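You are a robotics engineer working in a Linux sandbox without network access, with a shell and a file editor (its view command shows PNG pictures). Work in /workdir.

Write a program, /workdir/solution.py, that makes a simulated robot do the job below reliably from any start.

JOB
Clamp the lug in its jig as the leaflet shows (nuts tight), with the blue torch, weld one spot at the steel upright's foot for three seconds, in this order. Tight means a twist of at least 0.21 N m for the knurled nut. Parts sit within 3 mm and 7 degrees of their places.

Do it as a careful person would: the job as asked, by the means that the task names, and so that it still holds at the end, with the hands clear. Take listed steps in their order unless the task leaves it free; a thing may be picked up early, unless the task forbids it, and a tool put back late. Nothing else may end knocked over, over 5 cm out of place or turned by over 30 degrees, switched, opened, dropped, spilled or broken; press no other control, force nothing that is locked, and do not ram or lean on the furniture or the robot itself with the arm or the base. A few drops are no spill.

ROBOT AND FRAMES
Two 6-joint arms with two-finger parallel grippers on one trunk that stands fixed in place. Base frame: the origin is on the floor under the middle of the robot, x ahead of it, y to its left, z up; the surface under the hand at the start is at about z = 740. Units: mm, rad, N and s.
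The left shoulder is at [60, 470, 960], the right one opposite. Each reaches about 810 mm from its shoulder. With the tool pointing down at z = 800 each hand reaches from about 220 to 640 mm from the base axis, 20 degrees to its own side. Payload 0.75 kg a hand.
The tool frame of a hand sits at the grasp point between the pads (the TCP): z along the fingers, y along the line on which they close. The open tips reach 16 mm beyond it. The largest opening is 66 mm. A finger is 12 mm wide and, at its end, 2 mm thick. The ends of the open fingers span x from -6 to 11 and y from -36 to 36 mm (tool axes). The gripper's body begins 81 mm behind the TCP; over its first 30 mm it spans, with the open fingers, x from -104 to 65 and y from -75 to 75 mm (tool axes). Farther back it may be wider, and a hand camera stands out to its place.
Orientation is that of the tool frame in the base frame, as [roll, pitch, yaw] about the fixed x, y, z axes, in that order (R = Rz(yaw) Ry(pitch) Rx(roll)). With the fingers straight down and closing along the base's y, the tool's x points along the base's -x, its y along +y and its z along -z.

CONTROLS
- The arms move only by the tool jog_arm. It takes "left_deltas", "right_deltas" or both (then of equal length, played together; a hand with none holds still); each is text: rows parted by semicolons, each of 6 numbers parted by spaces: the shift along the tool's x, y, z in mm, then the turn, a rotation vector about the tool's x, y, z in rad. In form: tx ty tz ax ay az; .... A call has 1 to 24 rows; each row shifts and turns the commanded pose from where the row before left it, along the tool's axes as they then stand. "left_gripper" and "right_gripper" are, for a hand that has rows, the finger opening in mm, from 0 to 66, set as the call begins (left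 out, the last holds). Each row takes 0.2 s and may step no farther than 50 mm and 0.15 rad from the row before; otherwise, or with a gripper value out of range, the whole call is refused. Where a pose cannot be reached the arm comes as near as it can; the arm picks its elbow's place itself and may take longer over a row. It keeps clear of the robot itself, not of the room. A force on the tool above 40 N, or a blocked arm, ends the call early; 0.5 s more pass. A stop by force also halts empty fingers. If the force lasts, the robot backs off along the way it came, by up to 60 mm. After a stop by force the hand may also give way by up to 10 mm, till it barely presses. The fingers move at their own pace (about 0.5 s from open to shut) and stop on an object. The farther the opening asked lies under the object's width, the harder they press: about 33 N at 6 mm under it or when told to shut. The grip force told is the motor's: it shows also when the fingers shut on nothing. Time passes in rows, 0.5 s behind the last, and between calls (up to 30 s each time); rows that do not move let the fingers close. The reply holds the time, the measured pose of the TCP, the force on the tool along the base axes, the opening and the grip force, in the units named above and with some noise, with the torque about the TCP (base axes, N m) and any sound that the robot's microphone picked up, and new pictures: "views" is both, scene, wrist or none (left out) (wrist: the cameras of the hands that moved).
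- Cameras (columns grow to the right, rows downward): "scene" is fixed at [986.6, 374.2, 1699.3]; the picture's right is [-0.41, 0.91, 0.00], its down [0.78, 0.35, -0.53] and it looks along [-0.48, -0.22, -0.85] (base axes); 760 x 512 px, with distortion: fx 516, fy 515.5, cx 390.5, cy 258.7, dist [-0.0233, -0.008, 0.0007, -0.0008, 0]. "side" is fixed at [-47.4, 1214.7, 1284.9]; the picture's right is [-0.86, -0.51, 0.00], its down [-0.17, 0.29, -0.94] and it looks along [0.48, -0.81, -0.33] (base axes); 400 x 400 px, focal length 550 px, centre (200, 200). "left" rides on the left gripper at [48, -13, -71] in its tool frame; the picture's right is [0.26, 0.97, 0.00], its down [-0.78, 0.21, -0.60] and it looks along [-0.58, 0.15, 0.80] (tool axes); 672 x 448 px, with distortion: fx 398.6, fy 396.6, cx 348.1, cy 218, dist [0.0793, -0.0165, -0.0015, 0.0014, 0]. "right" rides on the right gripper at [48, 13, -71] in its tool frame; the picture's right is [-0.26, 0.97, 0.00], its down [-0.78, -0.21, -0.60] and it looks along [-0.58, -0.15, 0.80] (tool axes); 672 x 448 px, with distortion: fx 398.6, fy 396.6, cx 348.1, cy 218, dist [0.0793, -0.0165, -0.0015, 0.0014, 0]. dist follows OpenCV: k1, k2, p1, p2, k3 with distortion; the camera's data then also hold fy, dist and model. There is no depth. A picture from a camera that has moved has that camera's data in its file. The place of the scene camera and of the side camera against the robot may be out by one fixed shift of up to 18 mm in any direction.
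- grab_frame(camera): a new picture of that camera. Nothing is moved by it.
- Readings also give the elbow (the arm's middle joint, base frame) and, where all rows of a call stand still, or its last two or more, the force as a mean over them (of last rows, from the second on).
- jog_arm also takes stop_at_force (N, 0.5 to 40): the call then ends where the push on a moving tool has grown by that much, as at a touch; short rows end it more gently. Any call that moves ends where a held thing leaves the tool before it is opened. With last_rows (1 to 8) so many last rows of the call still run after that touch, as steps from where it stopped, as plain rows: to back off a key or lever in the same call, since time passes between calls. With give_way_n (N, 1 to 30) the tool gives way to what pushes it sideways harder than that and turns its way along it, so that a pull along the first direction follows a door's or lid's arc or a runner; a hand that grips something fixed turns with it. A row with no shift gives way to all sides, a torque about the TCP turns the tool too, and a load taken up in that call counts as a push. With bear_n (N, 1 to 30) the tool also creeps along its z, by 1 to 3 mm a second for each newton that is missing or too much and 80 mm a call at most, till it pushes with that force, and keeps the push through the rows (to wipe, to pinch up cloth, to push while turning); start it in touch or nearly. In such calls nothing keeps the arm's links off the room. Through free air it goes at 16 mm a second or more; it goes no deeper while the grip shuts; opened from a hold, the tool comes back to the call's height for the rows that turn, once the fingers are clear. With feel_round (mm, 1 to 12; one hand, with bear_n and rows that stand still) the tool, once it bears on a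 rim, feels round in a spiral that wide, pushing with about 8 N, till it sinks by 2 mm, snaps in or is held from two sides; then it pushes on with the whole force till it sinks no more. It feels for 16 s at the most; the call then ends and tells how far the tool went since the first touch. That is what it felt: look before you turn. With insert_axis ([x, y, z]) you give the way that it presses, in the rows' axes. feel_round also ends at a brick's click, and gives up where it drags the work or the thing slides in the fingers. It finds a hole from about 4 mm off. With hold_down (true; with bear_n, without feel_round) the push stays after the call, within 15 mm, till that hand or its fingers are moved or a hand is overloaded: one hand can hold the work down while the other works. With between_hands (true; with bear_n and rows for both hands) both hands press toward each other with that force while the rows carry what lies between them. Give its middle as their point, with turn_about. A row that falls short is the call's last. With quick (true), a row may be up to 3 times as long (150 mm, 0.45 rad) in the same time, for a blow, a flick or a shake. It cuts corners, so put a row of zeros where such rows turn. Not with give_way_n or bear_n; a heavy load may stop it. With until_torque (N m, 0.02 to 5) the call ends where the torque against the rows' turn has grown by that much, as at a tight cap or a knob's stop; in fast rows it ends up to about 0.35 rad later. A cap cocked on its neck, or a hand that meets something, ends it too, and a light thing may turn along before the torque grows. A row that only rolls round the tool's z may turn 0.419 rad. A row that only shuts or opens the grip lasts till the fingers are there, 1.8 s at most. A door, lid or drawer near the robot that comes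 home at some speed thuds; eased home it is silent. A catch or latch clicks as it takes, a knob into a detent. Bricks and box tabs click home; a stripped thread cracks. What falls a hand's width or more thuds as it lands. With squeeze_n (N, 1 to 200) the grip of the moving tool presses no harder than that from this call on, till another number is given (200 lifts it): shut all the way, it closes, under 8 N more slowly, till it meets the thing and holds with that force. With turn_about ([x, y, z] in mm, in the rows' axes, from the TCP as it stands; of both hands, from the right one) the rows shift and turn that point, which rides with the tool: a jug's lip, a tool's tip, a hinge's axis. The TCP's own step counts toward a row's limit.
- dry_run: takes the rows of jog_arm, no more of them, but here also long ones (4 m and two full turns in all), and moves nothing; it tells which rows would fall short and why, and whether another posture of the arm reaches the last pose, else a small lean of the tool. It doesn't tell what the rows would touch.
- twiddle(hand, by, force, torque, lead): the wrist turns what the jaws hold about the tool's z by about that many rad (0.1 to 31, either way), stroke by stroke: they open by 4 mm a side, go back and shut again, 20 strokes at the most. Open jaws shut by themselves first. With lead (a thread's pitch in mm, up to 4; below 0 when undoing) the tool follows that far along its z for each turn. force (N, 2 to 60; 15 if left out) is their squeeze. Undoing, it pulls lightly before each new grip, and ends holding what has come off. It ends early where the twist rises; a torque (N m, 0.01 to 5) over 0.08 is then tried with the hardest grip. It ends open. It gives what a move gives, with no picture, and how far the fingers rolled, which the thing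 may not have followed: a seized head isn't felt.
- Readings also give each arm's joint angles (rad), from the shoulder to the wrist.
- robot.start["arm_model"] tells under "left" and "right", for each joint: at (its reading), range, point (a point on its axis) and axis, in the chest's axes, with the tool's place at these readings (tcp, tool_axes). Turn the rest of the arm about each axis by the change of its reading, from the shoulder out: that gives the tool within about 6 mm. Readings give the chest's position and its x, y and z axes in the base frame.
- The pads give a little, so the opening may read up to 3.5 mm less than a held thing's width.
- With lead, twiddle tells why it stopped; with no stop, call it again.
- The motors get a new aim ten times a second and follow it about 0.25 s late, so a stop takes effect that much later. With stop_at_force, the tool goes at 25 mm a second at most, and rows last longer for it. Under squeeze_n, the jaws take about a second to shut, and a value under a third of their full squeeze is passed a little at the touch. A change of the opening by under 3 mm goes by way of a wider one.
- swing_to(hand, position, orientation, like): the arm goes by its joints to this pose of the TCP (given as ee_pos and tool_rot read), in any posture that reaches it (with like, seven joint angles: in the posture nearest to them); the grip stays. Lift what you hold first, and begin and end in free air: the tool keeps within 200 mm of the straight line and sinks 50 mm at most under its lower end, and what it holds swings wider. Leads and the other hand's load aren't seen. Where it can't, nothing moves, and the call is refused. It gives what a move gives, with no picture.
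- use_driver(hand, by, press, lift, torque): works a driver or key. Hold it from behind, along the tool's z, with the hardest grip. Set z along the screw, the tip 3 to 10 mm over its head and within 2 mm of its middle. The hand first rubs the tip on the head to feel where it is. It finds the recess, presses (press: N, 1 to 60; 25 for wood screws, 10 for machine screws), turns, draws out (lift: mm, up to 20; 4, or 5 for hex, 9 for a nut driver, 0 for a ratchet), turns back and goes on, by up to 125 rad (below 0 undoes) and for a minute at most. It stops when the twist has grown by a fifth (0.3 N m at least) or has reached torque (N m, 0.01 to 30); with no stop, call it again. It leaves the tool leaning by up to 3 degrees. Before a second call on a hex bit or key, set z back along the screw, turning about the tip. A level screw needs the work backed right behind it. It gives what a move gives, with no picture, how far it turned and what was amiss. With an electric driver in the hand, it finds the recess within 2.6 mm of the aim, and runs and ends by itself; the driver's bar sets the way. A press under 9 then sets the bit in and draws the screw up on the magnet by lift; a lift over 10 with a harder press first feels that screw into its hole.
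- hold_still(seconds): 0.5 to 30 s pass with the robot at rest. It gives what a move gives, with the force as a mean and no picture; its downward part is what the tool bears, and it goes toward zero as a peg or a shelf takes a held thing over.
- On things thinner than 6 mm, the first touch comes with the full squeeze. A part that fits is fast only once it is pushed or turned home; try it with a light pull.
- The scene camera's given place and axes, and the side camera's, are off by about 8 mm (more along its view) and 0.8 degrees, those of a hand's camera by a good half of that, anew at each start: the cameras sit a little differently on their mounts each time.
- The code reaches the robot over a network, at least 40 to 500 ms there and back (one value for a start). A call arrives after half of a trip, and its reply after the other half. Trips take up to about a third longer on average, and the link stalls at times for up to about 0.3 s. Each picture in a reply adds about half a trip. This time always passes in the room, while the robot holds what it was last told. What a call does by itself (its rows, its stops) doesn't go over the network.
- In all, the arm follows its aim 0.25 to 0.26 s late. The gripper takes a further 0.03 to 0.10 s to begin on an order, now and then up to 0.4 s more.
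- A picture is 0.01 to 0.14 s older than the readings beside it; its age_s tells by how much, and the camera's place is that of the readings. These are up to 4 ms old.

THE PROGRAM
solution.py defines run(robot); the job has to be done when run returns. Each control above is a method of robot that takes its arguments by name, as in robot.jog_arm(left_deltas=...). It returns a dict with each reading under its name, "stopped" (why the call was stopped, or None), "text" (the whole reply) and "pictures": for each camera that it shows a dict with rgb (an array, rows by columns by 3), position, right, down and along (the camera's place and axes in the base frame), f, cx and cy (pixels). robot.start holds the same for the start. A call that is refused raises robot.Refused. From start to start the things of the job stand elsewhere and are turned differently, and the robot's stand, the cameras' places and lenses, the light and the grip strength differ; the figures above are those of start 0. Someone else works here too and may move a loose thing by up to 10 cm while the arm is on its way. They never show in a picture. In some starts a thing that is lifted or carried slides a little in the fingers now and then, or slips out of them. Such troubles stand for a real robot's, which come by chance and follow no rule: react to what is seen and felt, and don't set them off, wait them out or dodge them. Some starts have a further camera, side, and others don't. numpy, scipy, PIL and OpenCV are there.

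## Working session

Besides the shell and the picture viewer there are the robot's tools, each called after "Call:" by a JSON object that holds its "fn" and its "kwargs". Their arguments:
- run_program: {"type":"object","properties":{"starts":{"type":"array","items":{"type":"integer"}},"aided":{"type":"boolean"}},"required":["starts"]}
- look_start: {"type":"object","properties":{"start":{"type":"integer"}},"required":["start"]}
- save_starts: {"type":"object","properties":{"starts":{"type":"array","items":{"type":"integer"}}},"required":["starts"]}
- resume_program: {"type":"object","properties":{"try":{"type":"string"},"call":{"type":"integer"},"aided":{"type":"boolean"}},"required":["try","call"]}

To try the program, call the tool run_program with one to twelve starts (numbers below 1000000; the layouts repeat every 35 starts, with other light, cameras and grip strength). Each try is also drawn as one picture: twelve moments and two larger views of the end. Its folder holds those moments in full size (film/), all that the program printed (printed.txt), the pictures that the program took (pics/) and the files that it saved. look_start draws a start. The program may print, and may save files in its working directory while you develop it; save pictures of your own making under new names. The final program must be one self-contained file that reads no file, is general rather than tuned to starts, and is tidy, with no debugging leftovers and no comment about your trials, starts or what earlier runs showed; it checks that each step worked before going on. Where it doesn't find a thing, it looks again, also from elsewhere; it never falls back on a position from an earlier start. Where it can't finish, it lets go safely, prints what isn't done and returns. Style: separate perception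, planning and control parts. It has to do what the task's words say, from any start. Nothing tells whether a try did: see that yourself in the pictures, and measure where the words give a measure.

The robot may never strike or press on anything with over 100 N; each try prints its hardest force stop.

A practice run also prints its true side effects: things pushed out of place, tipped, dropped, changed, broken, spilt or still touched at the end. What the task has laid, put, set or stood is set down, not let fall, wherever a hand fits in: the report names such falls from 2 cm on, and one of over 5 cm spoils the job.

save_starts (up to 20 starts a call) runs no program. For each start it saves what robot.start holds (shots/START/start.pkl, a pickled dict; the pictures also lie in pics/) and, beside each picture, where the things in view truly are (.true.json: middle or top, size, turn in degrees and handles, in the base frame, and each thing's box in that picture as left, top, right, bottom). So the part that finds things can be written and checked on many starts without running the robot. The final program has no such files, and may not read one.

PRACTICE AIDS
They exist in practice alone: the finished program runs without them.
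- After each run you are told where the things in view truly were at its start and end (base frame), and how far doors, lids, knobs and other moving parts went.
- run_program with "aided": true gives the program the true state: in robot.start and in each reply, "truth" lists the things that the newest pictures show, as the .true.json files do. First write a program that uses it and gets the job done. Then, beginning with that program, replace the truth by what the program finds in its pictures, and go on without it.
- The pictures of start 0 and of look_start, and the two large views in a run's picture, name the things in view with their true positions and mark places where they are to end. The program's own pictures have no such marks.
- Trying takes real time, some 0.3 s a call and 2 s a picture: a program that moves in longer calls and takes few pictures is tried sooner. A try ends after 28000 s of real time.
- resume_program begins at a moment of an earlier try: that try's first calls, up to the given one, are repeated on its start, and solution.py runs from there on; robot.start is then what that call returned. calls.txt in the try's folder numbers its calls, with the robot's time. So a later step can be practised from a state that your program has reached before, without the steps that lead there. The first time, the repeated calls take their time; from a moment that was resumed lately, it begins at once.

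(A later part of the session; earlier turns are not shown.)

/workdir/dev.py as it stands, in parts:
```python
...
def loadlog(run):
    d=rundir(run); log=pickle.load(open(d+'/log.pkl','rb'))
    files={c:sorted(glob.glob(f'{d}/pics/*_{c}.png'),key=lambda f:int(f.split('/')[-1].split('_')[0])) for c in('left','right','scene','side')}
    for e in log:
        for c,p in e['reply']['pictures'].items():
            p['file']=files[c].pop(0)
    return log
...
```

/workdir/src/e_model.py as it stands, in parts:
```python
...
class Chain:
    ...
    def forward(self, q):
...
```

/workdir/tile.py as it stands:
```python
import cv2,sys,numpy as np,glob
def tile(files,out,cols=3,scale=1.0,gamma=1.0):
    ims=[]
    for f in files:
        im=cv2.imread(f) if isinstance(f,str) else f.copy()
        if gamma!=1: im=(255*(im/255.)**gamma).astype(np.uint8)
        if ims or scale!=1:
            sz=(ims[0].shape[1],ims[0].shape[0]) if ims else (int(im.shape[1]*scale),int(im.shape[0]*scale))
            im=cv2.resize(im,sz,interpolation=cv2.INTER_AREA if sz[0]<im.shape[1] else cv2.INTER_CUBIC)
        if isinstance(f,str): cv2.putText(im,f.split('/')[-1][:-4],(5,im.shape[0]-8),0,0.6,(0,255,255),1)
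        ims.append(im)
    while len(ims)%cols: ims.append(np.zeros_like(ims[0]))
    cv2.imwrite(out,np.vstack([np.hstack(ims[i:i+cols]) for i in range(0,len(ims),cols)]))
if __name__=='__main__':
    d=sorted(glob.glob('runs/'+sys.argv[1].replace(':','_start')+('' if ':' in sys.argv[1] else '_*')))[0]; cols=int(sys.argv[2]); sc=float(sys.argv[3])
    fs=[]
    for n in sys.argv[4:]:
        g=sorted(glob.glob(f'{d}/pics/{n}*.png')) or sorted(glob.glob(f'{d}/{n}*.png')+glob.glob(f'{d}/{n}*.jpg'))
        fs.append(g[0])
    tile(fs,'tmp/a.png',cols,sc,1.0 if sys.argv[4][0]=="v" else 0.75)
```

```bash
cd /workdir; ./pr 016:12 | grep -E "MOVE|SINK|SET|LOST|STOP|gripped|HEARD|checkpoint" | cut -c1-120; ./pr 016:4 | grep -E "MOVE|SET|LOST|STOP|gripped|HEARD|checkpoint|STROKES|started"  | cut -c1-150
```

```text
== checkpoint survey call 40 t=72
40 MOVE plate left final 0.53 head 0 lean 38 camz 0.6
49 gripped 57.6 [0.87 0.31 -0.06 0.04 -0.09 -0.33]
64 SINK [0.82 -0.03 10.28 0.52 0.05 -0.06] pressed 0.0 0
67 SINK [1.46 -1.76 10.55 0.05 -0.1 -0.17] pressed 0.0 1
70 SINK [-0.71 0.73 8.45 0.62 0.74 0.09] pressed 0.0 2
73 SINK [0.65 1.82 9.64 1. 0.25 0.18] pressed 0.0 3
76 SINK [0.8 -1.54 7.44 0.12 0.54 0.17] pressed 2.3 3
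79 SINK [0.42 -1. 5.92 0.18 0.55 0.3] pressed 5.3 3
85 SET plate True [0.18 0.06 -0.2 0.36 -0.1 -0.07]
== checkpoint plate call 85 t=148
85 MOVE clamp left [-42. 170. 0. -0. -0. -120.] -0.24 head 60 lean 20 camz 0.3
95 gripped 21.8 [1.52 0.43 0.34 -0.16 -0.32 0.04]
103 SINK [-0.13 0.02 5.8 0.15 -0.08 -0.08] pressed 0.0 0
105 SINK [0.17 0.48 2.93 0.27 -0.14 0.03] pressed 0.0 0
107 SINK [0.91 1.08 -0.58 0.43 -0.1 -0.01] pressed 0.9 0
111 MOVE clamp left final -0.38 head 0 lean 54 camz -0.8
121 gripped 21.4 [0.03 -0.95 -0.16 0.11 -0.08 -0.03]
134 SINK [1.93 3.7 22.82 0.62 0.38 0.26] pressed 0.0 0
137 SINK [-0.59 -1.44 20.19 -1.29 0.93 0.18] pressed 0.0 1
140 SINK [-0.14 -1.61 20.08 -0.8 0.37 -0.38] pressed 0.0 2
143 SINK [-0.39 -0.17 19.35 -0.09 0.58 -0.38] pressed 0.0 3
146 SINK [0.22 0.73 18.34 0.13 0.36 0.09] pressed 3.5 3
149 SINK [0.91 -1.11 18.55 -0.78 0.26 0.01] pressed 7.7 3
158 SINK [0.42 -3.28 24.2 -0.29 0.13 -0.3] pressed 0.0 0
161 SINK [-0.02 -0.71 24.23 0.61 0.31 0.02] pressed 0.0 0
164 SINK [-0.12 1.22 23.57 1.06 0.26 0.33] pressed 0.0 0
167 SINK [0.41 -1.86 24.06 0.02 -0.1 -0.03] pressed 0.0 0
170 SINK [-1.14 -0.18 19.85 1.1 0.18 -0.4] pressed 0.0 0
173 SINK [0.24 1.25 18.46 1.35 -0.26 -0.2] pressed 3.1 0
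176 SINK [-0.12 0.18 11.46 1.03 -0.02 0.] pressed 0.5 0
179 SINK [0.12 -0.07 7.8 0.98 -0.57 -0.26] pressed 3.8 0
182 SINK [-0.46 0.85 2.12 1.47 -0.36 -0.21] pressed 1.8 0
185 SINK [0.23 -0.11 0.15 0.95 -0.87 -0.12] pressed 3.5 0
191 SET clamp True [-0.02 -0.17 -0.33 0.35 -0.03 -0.02]
== checkpoint clamp call 191 t=318
191 MOVE clamp left final 0.72 head -0 lean 10 camz 0.2
194 LOST the clamp is not where it was expected
196 MOVE clamp left final 0.85 head -0 lean 30 camz -0.5
205 gripped 21.8 [0.65 0.25 0.24 -0.25 -0.1 0.21]
207 STOP left stopped in row 9 (left hand): the held thing left the tool; the commanded pose is now the measured one []
207 LOST the clamp is not where it was expected
 job.install(kind,seat); checkpoint(kind.name,job)
== checkpoint survey call 31 t=63
31 MOVE plate left final 0.23 head 0 lean 46 camz 0.7
41 gripped 57.7 [-0.15 -0.13 0.07 -0.05 0.13 0.18]
71 SET plate True [0.29 -0.56 -0.26 0.33 0.06 0.02]
== checkpoint plate call 71 t=142
71 MOVE clamp left [-42. 230. 0. 0. 0. 120.] 0.42 head -100 lean 38 camz 0.6
75 LOST the clamp is not where it was expected
77 MOVE clamp left [-86. 190. 0. 0. 0. 160.] 0.31 head -110 lean 38 camz 0.6
89 gripped 61.2 [1.35 -0.95 2.59 -0.25 -0.56 0.12]
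96 LOST the clamp is not where it was expected
98 MOVE clamp left [-86. 130. 0. 0. 0. 40.] 0.58 head 40 lean 10 camz 0.2
108 gripped 21.7 [-0.88 -2.13 0.76 -0.22 -0.22 -0.18]
125 MOVE clamp right final 0.58 head 0 lean 38 camz 0.6
135 gripped 21.3 [0.37 0.89 -0.07 0.04 0.06 0.26]
171 SET clamp True [-0.25 -0.2 0.04 0.13 0.06 -0.08]
== checkpoint clamp call 171 t=317
171 MOVE clamp left [-86. 230. 0. 0. 0. 160.] -0.35 head -110 lean 46 camz -0.7
182 gripped 61.2 [-0.01 0.5 0.24 -0.16 -0.01 0.16]
190 LOST the clamp is not where it was expected
192 MOVE clamp left final 0.57 head -0 lean 20 camz 0.3
202 gripped 21.7 [1.11 -0.59 0.42 -0.15 -0.11 -0.09]
235 SET clamp True [-0.26 0.29 -0.06 -0.03 0.09 0.11]
== checkpoint clamp call 235 t=426
235 MOVE nut right final 0.92 head 60 lean 38 camz 0.6
245 gripped 29.0 [-0.66 0.21 -0.49 0.17 0.06 -0.21]
276 started 18 29.0 [5.2 3.5 -2.] [0.14 0.12 0.05]
282 SET nut True [-0.31 -0.72 6.37 -0.84 0.86 -0.]
== checkpoint on_stud call 282 t=501
282 STROKES right 15 head 84 lean 38 camz -0.6 head 0 lean 38 camz -0.6
== checkpoint snug call 394 t=773
== checkpoint nut call 409 t=801
409 MOVE nut right final 1.0 head 20 lean 30 camz 0.5
412 LOST the nut is not where it was expected
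416 MOVE nut right final 1.0 head 20 lean 30 camz 0.5
426 gripped 28.7 [0.27 0.85 1.42 -0.06 0.04 0.26]
453 started 78 28.3 [-5.5 -7.6 3.2] [-0.02 -0.08 0.08]
455 STOP left stopped in row 6 (left hand): the arm was blocked (hand on the other arm); the commanded pose is now the measured one []
 job.install(kind,seat); checkpoint(kind.name,job)
```

```bash
cd /workdir; cat > tmp/x.py <<'E'
from al import *
f=lambda v,p=0:' '.join('%*.*f'%(3+p,p,x) for x in v)
for e in loadlog('016:4'):
    c=e.get('ctl')
    if c and c['hand']=='left' and 31<e['n']<125 and c['free']:
        ch=CAL['left'].chain
        print('%3d'%e['n'],'dq',f(((c['wanted']-c['start'])*1000).clip(-99,99)),'|miss',f((c['wanted']-c['q'])*1000),'|lag',f((c['command']-c['q'])*1000),'|play',f(c['play']*1000),'|',f((ch.forward(c['q'])-ch.forward(c['wanted']))[:3,3],1))
for run,n in (('016:12',207),('012:9',45)):
    L=loadlog(run)
    for e in L[n-2:n+1]: print(e['n'],e['reply']['time'],e['reply']['left_ee_pos'],e['reply']['left_finger_gap'],e['reply']['left_finger_force'],e['reply'].get('heard'))
    print(np.array([r.split() for r in L[n]['args']['left_deltas'].split(';')[:10]],float))
E
python3 - < tmp/x.py; ./pr 016:12 192 196; ./pr 016:4 72 77; ./pr 016:4 410 416; ./pr 016:12 207 | head -3
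```

```text
 32 dq  99 -99  99 -99 -99  99 |miss   2   7  -6  -2   6   5 |lag   4  -4  -1  -5   3   7 |play   4   4   1   3   1   3 | -0.9 -0.1  0.5
 34 dq -66  99 -14 -99 -96  99 |miss   1   5  -6   0   5   3 |lag  -3  -2 -15  -5   6   8 |play   4   3   1   3   2   3 | -1.3 -0.1  0.1
 36 dq -24  25 -19 -21  -7  -2 |miss  -2  -4   3   3  -4  -5 |lag  -6  -7 -10  -1  -0  -3 |play   4   3   1   3   2   3 |  0.6  0.3 -0.3
 37 dq -41  37  -9 -48 -33  23 |miss   2   1   1  -4  -3   2 |lag  -3  -5 -10  -6  -2  10 |play   4   2   0   2   3   5 | -0.4 -0.8  0.5
 38 dq  -4   8  -1 -12  -7   7 |miss  -1  -2   3   4   1 -10 |lag  -5  -7  -7  -1   1  -0 |play   4   2  -0   3   4   6 |  1.6  0.6 -0.1
 39 dq  -1  -2   3   4   1 -10 |miss   1  -1   3 -11  -4   8 |lag  -3 -24   1  -9   3   6 |play   4   2  -1   2   4   2 | -0.9 -0.4 -0.2
 40 dq   1  -1   3 -11  -4   8 |miss   1   0   1  -6  -1   7 |lag   5 -24   1  -8  -1   9 |play   4   2  -0  -2   2  -1 | -0.5 -0.2 -0.0
 45 dq -99  99 -99  99  99  99 |miss   2 -13   2  20  -8  -8 |lag  -1 -23  -2  13  -8  -4 |play   4   2   0  -0   3   2 | -4.1  1.1 -10.2
 46 dq   2  62   7  59 -62 -80 |miss  -1  -4  -6  13  -3  -9 |lag   5 -24  -8  21  -9 -11 |play   4   2   1   1   3   2 | -2.0  2.9 -6.6
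 51 dq  -2   4  21  33 -28 -47 |miss  -2   1   3   0   1   3 |lag  -4 -22  -3  18  -8  -6 |play   3   1  -1   5   4   5 |  1.6 -0.0  1.6
 54 dq  -1   3   4   4  -5  -7 |miss  -2   5  -4  -1   3   4 |lag  -5 -17  -8  16  -5  -3 |play   4   1  -0   5   3   4 |  0.8  0.2  2.0
 72 dq  99 -99  99 -99 -99  71 |miss  -6   8   4 -15   3   3 |lag  -1  -9  -3   1  -3  -1 |play   5   3  -2   5   2   3 |  5.4  1.1  7.2
 74 dq  30  99 -51  47 -79 -52 |miss   5   4  -0  -2  -2  -4 |lag   5  -8 -16   4  -5  -6 |play   5   3  -1   4   2   3 | -1.1 -2.3  2.3
 76 dq -50 -99  89 -99  99  99 |miss   5  -2   3   6   1   2 |lag   0 -32  -1   2  -4   4 |play   4   3  -0   4   2   3 | -2.0 -3.3 -0.7
 80 dq  99  99 -51 -99 -99 -99 |miss  -5   2  -0  -4   3  -4 |lag   2  -8  -1  -4  -2  -0 |play   4   3   0   4   2   4 |  2.6  3.0  1.1
 82 dq -18  99 -99 -38 -33  26 |miss   2  -1   3 -11  -2  11 |lag  -3 -10 -14 -14  -5  12 |play   4   3   1   4   2   4 | -0.3 -0.7 -0.1
 84 dq  -1  41 -61  10  17 -17 |miss  -2   0  -2   6  -1  -9 |lag  -5 -10 -18   3  -0  -7 |play   4   3   1   4   2   4 | -0.3  0.7 -0.5
 85 dq  -9  69 -87  31  10 -41 |miss   0  -0   3  -2  -5   1 |lag  -4 -10 -14  -1  -5  -3 |play   4   3   2   6   2   7 | -0.2 -0.4  0.5
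 86 dq  -1  11 -11   2  -3  -5 |miss   0   2   4  -7  -4   6 |lag  -4  -8 -11  -8  -8   2 |play   4   3   1   5  -0   6 |  1.1 -0.4  2.6
 87 dq   0   2   4  -7  -4   6 |miss   0   2   2   5   5  -5 |lag  -4  -7   4  -6  -1   4 |play   4   4  -1   2   1   4 |  1.6 -0.9  2.4
 88 dq   0   2   2   5   5  -5 |miss   1   2   1   1   6  -3 |lag  -4  -5   5  -5   2  -3 |play   4   5  -0   1  -0   3 |  1.5 -0.9  2.4
 91 dq  99 -99  99 -99  99  99 |miss  -3  -8  -3  -0   3  -4 |lag   1 -11   3  -8  -0   2 |play   4   5  -0   1   2   4 | -0.5  2.0 -4.4
 92 dq  -5  94   0 -58 -68  93 |miss   3   4  -5  -0   3   4 |lag  -4  -6 -12  -8   2   7 |play   4   5   0   1   2   4 | -1.2 -0.4  0.5
 97 dq -97 -99 -99  99  99 -99 |miss  -2   5   5   4  -7  -6 |lag  -7 -29 -12  -1  -5 -10 |play   3   6   2   1   1   5 |  0.2 -0.0  3.9
 99 dq -99  99 -99  99  17  99 |miss   1  -2  -8   1   1   5 |lag  -5  -7  -1  -1  -3   7 |play   3   6   2   2   1   5 | -2.4  1.0 -3.1
101 dq -10  78  66   8 -99  -6 |miss  -0  -1   1   3  -4  -4 |lag  -6  -8   3   2  -7  -9 |play   3   5   2   2   1   5 | -0.6  0.1  0.0
103 dq   0   6  23  -7 -37   4 |miss   2  -2   5   1  -3  -2 |lag  -4 -10   7  -3  -9   0 |play   3   5   2   2   1   5 | -0.1 -1.3  0.0
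104 dq  -0  25  25  -1 -50  -1 |miss   0  -0  -1   0   1  -1 |lag  -6 -10   5  -3  -7  -0 |play   3   4   4   2   2   4 | -0.2  0.1 -0.3
105 dq  -0   4   2  -0  -6  -1 |miss   0   2  -0  -1   0  -2 |lag  -5  -8   5  -4  -7  -1 |play   3   4   3   2   2   4 |  0.3 -0.1  0.9
106 dq   0   2  -0  -1   0  -2 |miss  -1   2  -1   1   1  -2 |lag  -6  -6   4  -2  -6  -9 |play   3   5   3   2   2   4 |  0.3 -0.2  0.8
107 dq  -1   2  -1   1   1  -2 |miss  -1   2  -1   1   1  -2 |lag  -7  -4   4   3  -6 -10 |play   4   5   3   2   2   5 |  0.3 -0.1  0.8
111 dq -99 -43 -57  99 -51  99 |miss   1   1 -12  -1   8   8 |lag  -5  -4  -8   1   1  -2 |play   4   6   3   2   2   5 | -1.8  1.2 -2.5
112 dq   2  76  15   9 -93 -14 |miss   1   1  -3  -1  -0  -0 |lag   4  -4  -7   0  -2  -4 |play   4   6   3   2   2   5 | -0.9  0.3 -0.2
114 dq  -2  17   5  17 -29 -21 |miss   2  -3   2  -2  -0  -5 |lag  -4  -7  -4  -1  -2  -9 |play   4   6   2   2   2   5 | -0.2 -0.4 -0.8
116 dq   7   4  -2  -4  -4   1 |miss  -3  -1   5   6  -1  -1 |lag   1  -7 -19   3  -2  -9 |play   4   5   2   1   2   7 |  1.0 -0.8  0.6
205 334.4 [404.9, 136.6, 758.0] 21.8 32.5 None
206 337.7 [403.3, 138.6, 789.6] 21.8 33.1 None
207 340.1 [428.1, 87.6, 939.0] 0.0 25.3 None
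[[-19.14 -10.97 -28.52   0.01  -0.01  -0.01]
 [-16.36  -3.82 -26.21   0.    -0.    -0.  ]
 [-15.61  -1.72 -26.63   0.    -0.    -0.  ]
 [-14.72   0.35 -26.98   0.     0.     0.  ]
 [-13.67   2.38 -27.27   0.     0.01   0.  ]
 [  6.81 -27.24  10.45   0.02   0.01   0.09]
 [ -0.94 -27.81   1.15   0.05   0.01   0.08]
 [ -2.5  -26.17   2.43   0.05   0.     0.08]
 [ -3.83 -24.31   3.54   0.05  -0.     0.08]
 [ -4.88 -22.28   4.47   0.05  -0.01   0.08]]
43 81.6 [493.6, 441.8, 769.4] 57.6 29.0 None
44 83.9 [491.9, 442.4, 786.8] 57.6 28.9 None
45 86.3 [497.9, 436.6, 969.1] 0.0 21.2 None
[[ 19.72  -6.6  -26.27   0.01  -0.     0.  ]
 [ 20.65  -2.46 -23.16   0.     0.    -0.  ]
 [ 21.52  -0.65 -22.48   0.     0.    -0.  ]
 [ 22.24   1.21 -21.73   0.    -0.    -0.  ]
 [ 22.81   3.09 -20.92  -0.    -0.    -0.  ]
 [ 23.23   4.99 -20.05  -0.    -0.    -0.  ]
 [ -8.47  -6.96  14.91  -0.03  -0.03   0.08]
 [ -0.39  -6.6    6.83  -0.02  -0.04   0.09]
 [ -0.58  -6.74   6.51  -0.03  -0.04   0.09]
 [ -0.81  -6.89   6.17  -0.03  -0.04   0.09]]
194 locate clamp [-112.41 120.33 0.67 0.01 -0.03 -64.73] moved [-3.04 8.2 0.64 0.01 -0.04 0.21] 0.23 137 0.23 137 TRUE [-134. 122. 6.] -154.0 0
194 LOST the clamp is not where it was expected
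196 locate clamp [-134.97 120.89 -0.57 0.02 -0.13 -153.72] moved [-0.29 -0.78 -0.57 -0.09 -0.03 1.28] 0.93 109 0.93 109 TRUE [-134. 122. 6.] -154.0 0
196 MOVE clamp left final 0.85 head -0 lean 30 camz -0.5
73 locate clamp [69.49 168.73 -1.1 0.05 -0.08 -128.62] moved [-1.39 -0.39 -0.79 -0.07 -0.01 -0.24] 0.98 162 0.98 162 TRUE [70. 169. 6.] -129.0 0
75 locate clamp [76. 169.01 0.18 -0. -0. -130.] moved [6.51 0.28 1.27 0.04 0.06 -1.38] 0.01 223 0.01 223 TRUE [107. 116. 6.] -141.0 0
75 LOST the clamp is not where it was expected
77 locate clamp [104.46 116.15 -2.03 -0.03 -0.07 -141.53] moved [0.05 0.2 -2.03 -0.06 0. -1.53] 0.96 109 0.96 109 TRUE [107. 116. 6.] -141.0 0
77 MOVE clamp left [-86. 190. 0. 0. 0. 160.] 0.31 head -110 lean 38 camz 0.6
412 locate nut [-74.74 -409.6 -3.64 -0.04 -0.03 -0.] moved [-0.74 0.51 -3.45 -0.02 -0.02 -0.] 0.76 97 0.76 97 TRUE [-74. -410. 9.] 150.0 0
412 LOST the nut is not where it was expected
414 locate nut [-74.38 -410.68 -1.54 0.02 0.01 -0.] moved [-0.13 -0.03 -1.54 0.02 0.01 -0.] 0.93 46 0.93 46 TRUE [-74. -410. 9.] 150.0 0
414 locate nut [-74.38 -410.68 -1.54 0.02 0.01 -0.] moved [0.55 -0.12 -1.54 0.02 0.01 -0.] 0.93 46 0.93 46 TRUE [-74. -410. 9.] 150.0 0
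416 locate nut [36.04 -320.82 -0. -0. 0. -0.] moved [0.27 0.34 -0. -0. 0. -0.] 0.99 2 0.99 2 TRUE [-74. -410. 9.] 150.0 0
416 locate nut [-74.16 -411.33 -0.18 -0.02 -0.01 -0.] moved [0.11 -0.35 -0.18 -0.02 -0.01 -0.] 0.80 49 0.80 49 TRUE [-74. -410. 9.] 150.0 0
416 MOVE nut right final 1.0 head 20 lean 30 camz 0.5
207 STOP left stopped in row 9 (left hand): the held thing left the tool; the commanded pose is now the measured one []
207 LOST the clamp is not where it was expected
Traceback (most recent call last):
```

```bash
cd /workdir; ./pr 016:4 256 409 | grep -E "SINK|stroke 0|^[0-9]+ nut" | sed 's/slip.*TRUE/TRUE/' | cut -c1-130;  ./pr 016:4 440 455 | grep -E "SINK|^[0-9]+ nut" | sed 's/slip.*TRUE/TRUE/'
```

```text
257 nut [75.47 -0.92 56.38 -0.05 -0.18 -60.31] TRUE [75. -1. 65.] -177.0 2
257 SINK [1.68 1.07 16.38 0.04 -0.17 -0.31] pressed 0.0 0
260 nut [75.06 3.64 55.49 1.32 0.21 -59.68] TRUE [75. 4. 65.] -177.0 1
260 SINK [-2.47 3. 15.49 1. 0.8 0.31] pressed 0.0 0
263 nut [74.94 0.22 52.01 0.12 -0.38 -59.57] TRUE [75. 0. 61.] -176.0 2
263 SINK [0.43 1.18 12.01 0.28 -0.26 0.43] pressed 0.0 0
266 nut [72.85 1.37 49.45 -0.04 0.18 -59.67] TRUE [73. 1. 58.] -177.0 2
266 SINK [-1.61 -0.05 9.45 -0.11 0.13 0.33] pressed 0.0 0
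269 nut [72.86 -0.33 47.69 -3.02 -0.68 -59.51] TRUE [73. 0. 57.] -177.0 2
269 SINK [-0.14 -0.89 7.69 -2.17 -2.01 0.47] pressed 0.0 1
272 nut [73.56 0.62 46.44 2.03 -0.79 -59.4] TRUE [73. 0. 55.] -176.0 0
272 SINK [-0.61 0.19 6.44 2.06 0.32 0.6] pressed 2.5 1
275 nut [73.62 0.74 46.47 2.21 -0.91 -59.34] TRUE [73. 0. 55.] -176.0 0
275 SINK [-0.68 0.3 6.47 2.27 0.3 0.65] pressed 5.1 1
281 nut [72.92 -0.09 46.37 -0.31 1.22 -60.] TRUE [73. 0. 55.] 172.0 0
286 nut [73.2 -0.02 46.34 -1.18 0.02 0.] TRUE [73. 0. 55.] 172.0 0
291 nut [73.6 0.03 46.36 -0.77 -0.43 0.] TRUE [73. 0. 55.] 172.0 0
292 stroke 0 15 29.4 F [-4.7 -7.2 1.] M [0.12 -0.07 0.08] err [2.44 -0.17 1.02 0.8 -0.16 -0.23]
294 nut [73.38 -0.03 46.08 -0.73 0.12 0.] TRUE [73. 0. 55.] 87.0 0
295 stroke 0 15 29.4 F [-7.5 -8.5 0.2] M [0.08 0.05 0.12] err [0.88 -0.01 -0.59 0.43 -0.16 -0.52]
297 nut [73.67 -0. 45.78 -0.78 -0.38 0.] TRUE [73. 0. 55.] 2.0 0
298 stroke 0 15 28.7 F [-4.8 -7. -0.7] M [-0.01 0.02 0.1] err [1.72 -0.12 -0.46 0.43 -0.55 -0.5]
300 nut [73.14 -0.34 45.64 -0.79 0.27 -0.] TRUE [73. 0. 54.] -76.0 0
301 stroke 0 15 28.7 F [-6.9 -9.3 0.4] M [0.08 0. 0.08] err [0.83 0.31 -0.9 0.25 -0.23 -1.07]
303 nut [73.24 -0.17 45.25 -0.77 0.1 -0.] TRUE [73. 0. 54.] -166.0 0
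304 stroke 0 15 29.0 F [-7.2 -9. 0.3] M [0.1 0.01 0.09] err [-0. 0.03 -1.45 0.44 -0.04 -0.79]
306 nut [73.51 0. 44.91 -0.76 -0.08 0.] TRUE [73. 0. 54.] 107.0 0
307 stroke 0 15 29.0 F [-9.9 -10.5 2.6] M [0.13 0.02 0.11] err [0.75 0.37 -0.91 0.33 0.05 -0.89]
309 nut [73.79 0.12 44.54 -0.8 -0.56 0.] TRUE [73. 0. 54.] 21.0 0
310 stroke 0 15 29.4 F [-7.9 -8.6 1.9] M [0.15 -0.05 0.12] err [0.38 0.05 -0.44 0.24 -0.27 -0.76]
312 nut [73.54 0.17 44.25 -0.64 -0.11 -0.] TRUE [73. 0. 53.] -64.0 0
313 stroke 0 15 29.4 F [-7.1 -9.6 1.] M [0.06 0.03 0.12] err [0.37 0.27 -0.75 0.49 -0.27 -0.86]
315 nut [73.37 0.09 43.96 -0.65 0.12 -0.] TRUE [73. 0. 53.] -150.0 0
316 stroke 0 15 29.0 F [-7. -7. 1.5] M [0.08 0.03 0.16] err [0.25 0.06 0.21 0.33 -0.26 -0.46]
318 nut [73.79 0.25 43.6 -0.78 -0.45 0.] TRUE [73. 0. 53.] 126.0 0
319 stroke 0 15 28.3 F [-8.5 -9.3 2.6] M [0.35 0.03 0.06] err [0.86 0.14 0.98 0.67 -0.27 -0.96]
321 nut [72.89 0.3 43.38 -0.52 0.44 -0.] TRUE [73. 0. 52.] 41.0 0
322 stroke 0 15 28.3 F [-6.5 -9. 0.5] M [0.09 0.09 0.09] err [-0.22 0.13 -0.72 0.48 0.02 -0.76]
324 nut [73.47 0.18 43.03 -0.72 0.03 -0.] TRUE [73. 0. 52.] -45.0 0
325 stroke 0 15 28.3 F [-9.5 -10.5 2.7] M [0.15 -0.01 0.08] err [0.81 0.23 0.36 0.44 -0.17 -1.03]
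327 nut [73.25 0.33 42.7 -0.49 0.28 -0.] TRUE [73. 0. 52.] -134.0 0
328 stroke 0 15 28.3 F [-9.4 -9.2 3.9] M [-0.01 0.11 0.04] err [0.81 0.2 0.77 0.48 -0.05 -0.89]
330 nut [73.39 0.44 42.32 -0.66 0.06 -0.] TRUE [73. 0. 51.] 137.0 0
331 stroke 0 15 28.7 F [-4.9 -8.4 0.7] M [-0.09 0.09 0.12] err [0.63 0.19 -0.36 0.39 -0.32 -0.52]
333 nut [72.95 0.22 42.15 -0.6 0.32 -0.] TRUE [73. 0. 51.] 50.0 0
334 stroke 0 15 29.0 F [-8.4 -10. 2.5] M [0.07 0.04 0.09] err [-0.17 0.39 -0.59 0.33 0.12 -0.88]
336 nut [73.64 0.32 41.74 -0.7 -0.23 0.] TRUE [73. 0. 51.] -36.0 0
337 stroke 0 15 29.0 F [-6.3 -8.4 0.3] M [0.06 0.03 0.1] err [0.5 0.04 0.43 0.49 -0.16 -1.1]
339 nut [73.44 0.06 41.55 -0.68 -0.03 0.] TRUE [73. 0. 51.] -123.0 0
340 stroke 0 15 29.0 F [-8.8 -9. 3.5] M [0.28 0.03 0.1] err [0.32 -0. 1.01 0.48 0.07 -0.89]
342 nut [73.45 0.27 41.19 -0.69 -0.05 0.] TRUE [73. 0. 50.] 152.0 0
343 stroke 0 15 28.3 F [-8. -10.3 2.6] M [0.34 0.03 0.09] err [1. 0.22 0.27 0.67 -0.05 -1.03]
345 nut [73.63 0.21 40.92 -0.62 -0.25 0.] TRUE [73. 0. 50.] 71.0 0
346 stroke 0 15 28.3 F [-6.9 -8.4 2.1] M [0.29 0.03 0.08] err [0.6 0.11 -0.07 0.47 0.07 -0.77]
348 nut [73.33 0.31 40.59 -0.69 0.1 -0.] TRUE [73. 0. 50.] -15.0 0
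349 stroke 0 15 28.7 F [-8.9 -8.8 1.6] M [0.09 -0.01 0.13] err [0.35 0.07 -0.04 0.38 -0.15 -0.59]
351 nut [73.67 0.16 40.33 -0.71 -0.32 0.] TRUE [73. 0. 49.] -102.0 0
352 stroke 0 15 28.3 F [-6. -7.6 1.2] M [-0.02 0.11 0.14] err [0.74 -0.09 0.45 0.34 -0.44 -0.85]
354 nut [73.57 0.09 40.03 -0.75 -0.31 0.] TRUE [73. 0. 49.] 167.0 0
355 stroke 0 15 28.7 F [-5.2 -7.3 0.9] M [-0.03 -0.01 0.46] err [2.34 0.21 0.36 -0. -0.56 -0.3]
357 nut [73.38 0.26 39.85 -0.8 0.03 0.] TRUE [73. 0. 49.] 112.0 0
358 stroke 0 15 28.7 F [-6.9 -10. 3.1] M [-0.01 -0.02 0.46] err [2.61 0.15 1.05 -0.2 -0.34 -0.36]
360 nut [73.67 0.24 39.87 -0.75 -0.3 0.] TRUE [73. 0. 49.] 110.0 0
361 stroke 0 15 28.7 F [-4.1 -6.5 1.7] M [-0.26 0.12 0.27] err [0.88 0.26 -0.01 -0.34 -0.23 -0.16]
363 nut [73.63 0.32 39.83 -0.77 -0.2 0.] TRUE [73. 0. 49.] 109.0 0
364 stroke 0 15 28.7 F [-4.7 -7.1 0.6] M [0.03 -0.01 0.44] err [2.86 -0.04 0.44 0.12 -0.33 -0.33]
369 nut [73.71 0.32 39.85 -0.68 -0.3 0.] TRUE [73. 0. 49.] 108.0 0
370 stroke 0 15 28.3 F [-6.1 -9.7 0.8] M [-0.06 0.03 0.54] err [0.48 0.15 -0.81 -0.45 -0.05 0.24]
375 nut [73.47 0.15 39.9 -0.71 -0.07 0.] TRUE [73. 0. 49.] 108.0 0
376 stroke 0 15 28.3 F [-5. -9.8 0.6] M [0.05 0.01 0.56] err [0.62 0.18 -0.58 0.02 -0.14 0.19]
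381 nut [73.47 0.15 39.9 -0.77 -0.09 0.] TRUE [73. 0. 49.] 107.0 0
382 stroke 0 15 28.3 F [-7.1 -9.8 2.1] M [0.1 0.02 0.47] err [-1.26 -0.03 0.12 -0.35 -0.04 0.26]
387 nut [73.32 0.26 39.88 -0.72 0.03 -0.] TRUE [73. 0. 49.] 106.0 0
388 stroke 0 15 28.3 F [-5.9 -8.1 0.8] M [0.1 -0.03 0.54] err [1.26 0.15 0.36 0.12 -0.16 -0.33]
392 nut [73.31 0.12 39.91 -0.75 0.12 -0.] TRUE [73. 0. 49.] 106.0 0
393 stroke 0 15 28.3 F [-4.7 -9.5 0.9] M [0.02 -0.04 0.42] err [2.33 0.07 0.93 0.45 -0.26 -0.36]
397 stroke 0 5 28.3 F [-7.9 -9.1 2.4] M [0.21 0.11 0.38] err [-0.44 0.54 0.16 -0.23 0.11 -0.37]
399 stroke 0 5 28.3 F [-7.1 -8.2 2.] M [0.3 -0.05 0.24] err [-0.59 0.35 0.45 -0.04 -0.03 -0.12]
401 stroke 0 5 28.3 F [-6.2 -7.2 2.1] M [0.3 0.07 0.37] err [-0.64 0.08 0.55 0.16 -0.18 -0.03]
403 stroke 0 5 28.3 F [-7.4 -6.5 2.4] M [0.25 0.12 0.31] err [-0.09 0.68 0.47 -0.08 -0.13 -0.3]
405 stroke 0 5 28.3 F [-5.4 -6.1 1.] M [0.25 0.16 0.26] err [-0.44 0.4 0.34 -0.22 0.06 0.14]
409 nut [73.22 -0.04 39.84 -0.85 0.65 0.] TRUE [73. 0. 49.] 104.0 0
440 nut [-73.92 1.49 56.7 0.1 -0.3 -59.62] TRUE [-74. 1. 66.] 90.0 3
440 SINK [-1.4 0.56 16.7 0.23 -0.2 0.38] pressed 0.0 0
443 nut [-71.9 -2.11 48.87 0.07 -0.46 -59.63] TRUE [-72. -2. 58.] 89.0 3
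443 SINK [2.72 0.5 8.87 0.28 -0.35 0.37] pressed 0.0 0
446 nut [-73.43 -1.89 47.18 0.07 0.07 -59.08] TRUE [-74. -2. 56.] 90.0 3
446 SINK [1.77 -0.71 7.18 0.03 0.09 0.92] pressed 0.0 1
449 nut [-72.65 0.24 46.43 1.41 -1.2 -59.13] TRUE [-73. 0. 55.] 95.0 0
449 SINK [0.32 1.03 6.43 1.74 -0.32 0.87] pressed 2.5 1
452 nut [-72.6 0.2 46.43 1.29 -1.46 -59.33] TRUE [-73. 0. 55.] 95.0 0
452 SINK [0.37 1.05 6.43 1.76 -0.59 0.67] pressed 5.1 1
```

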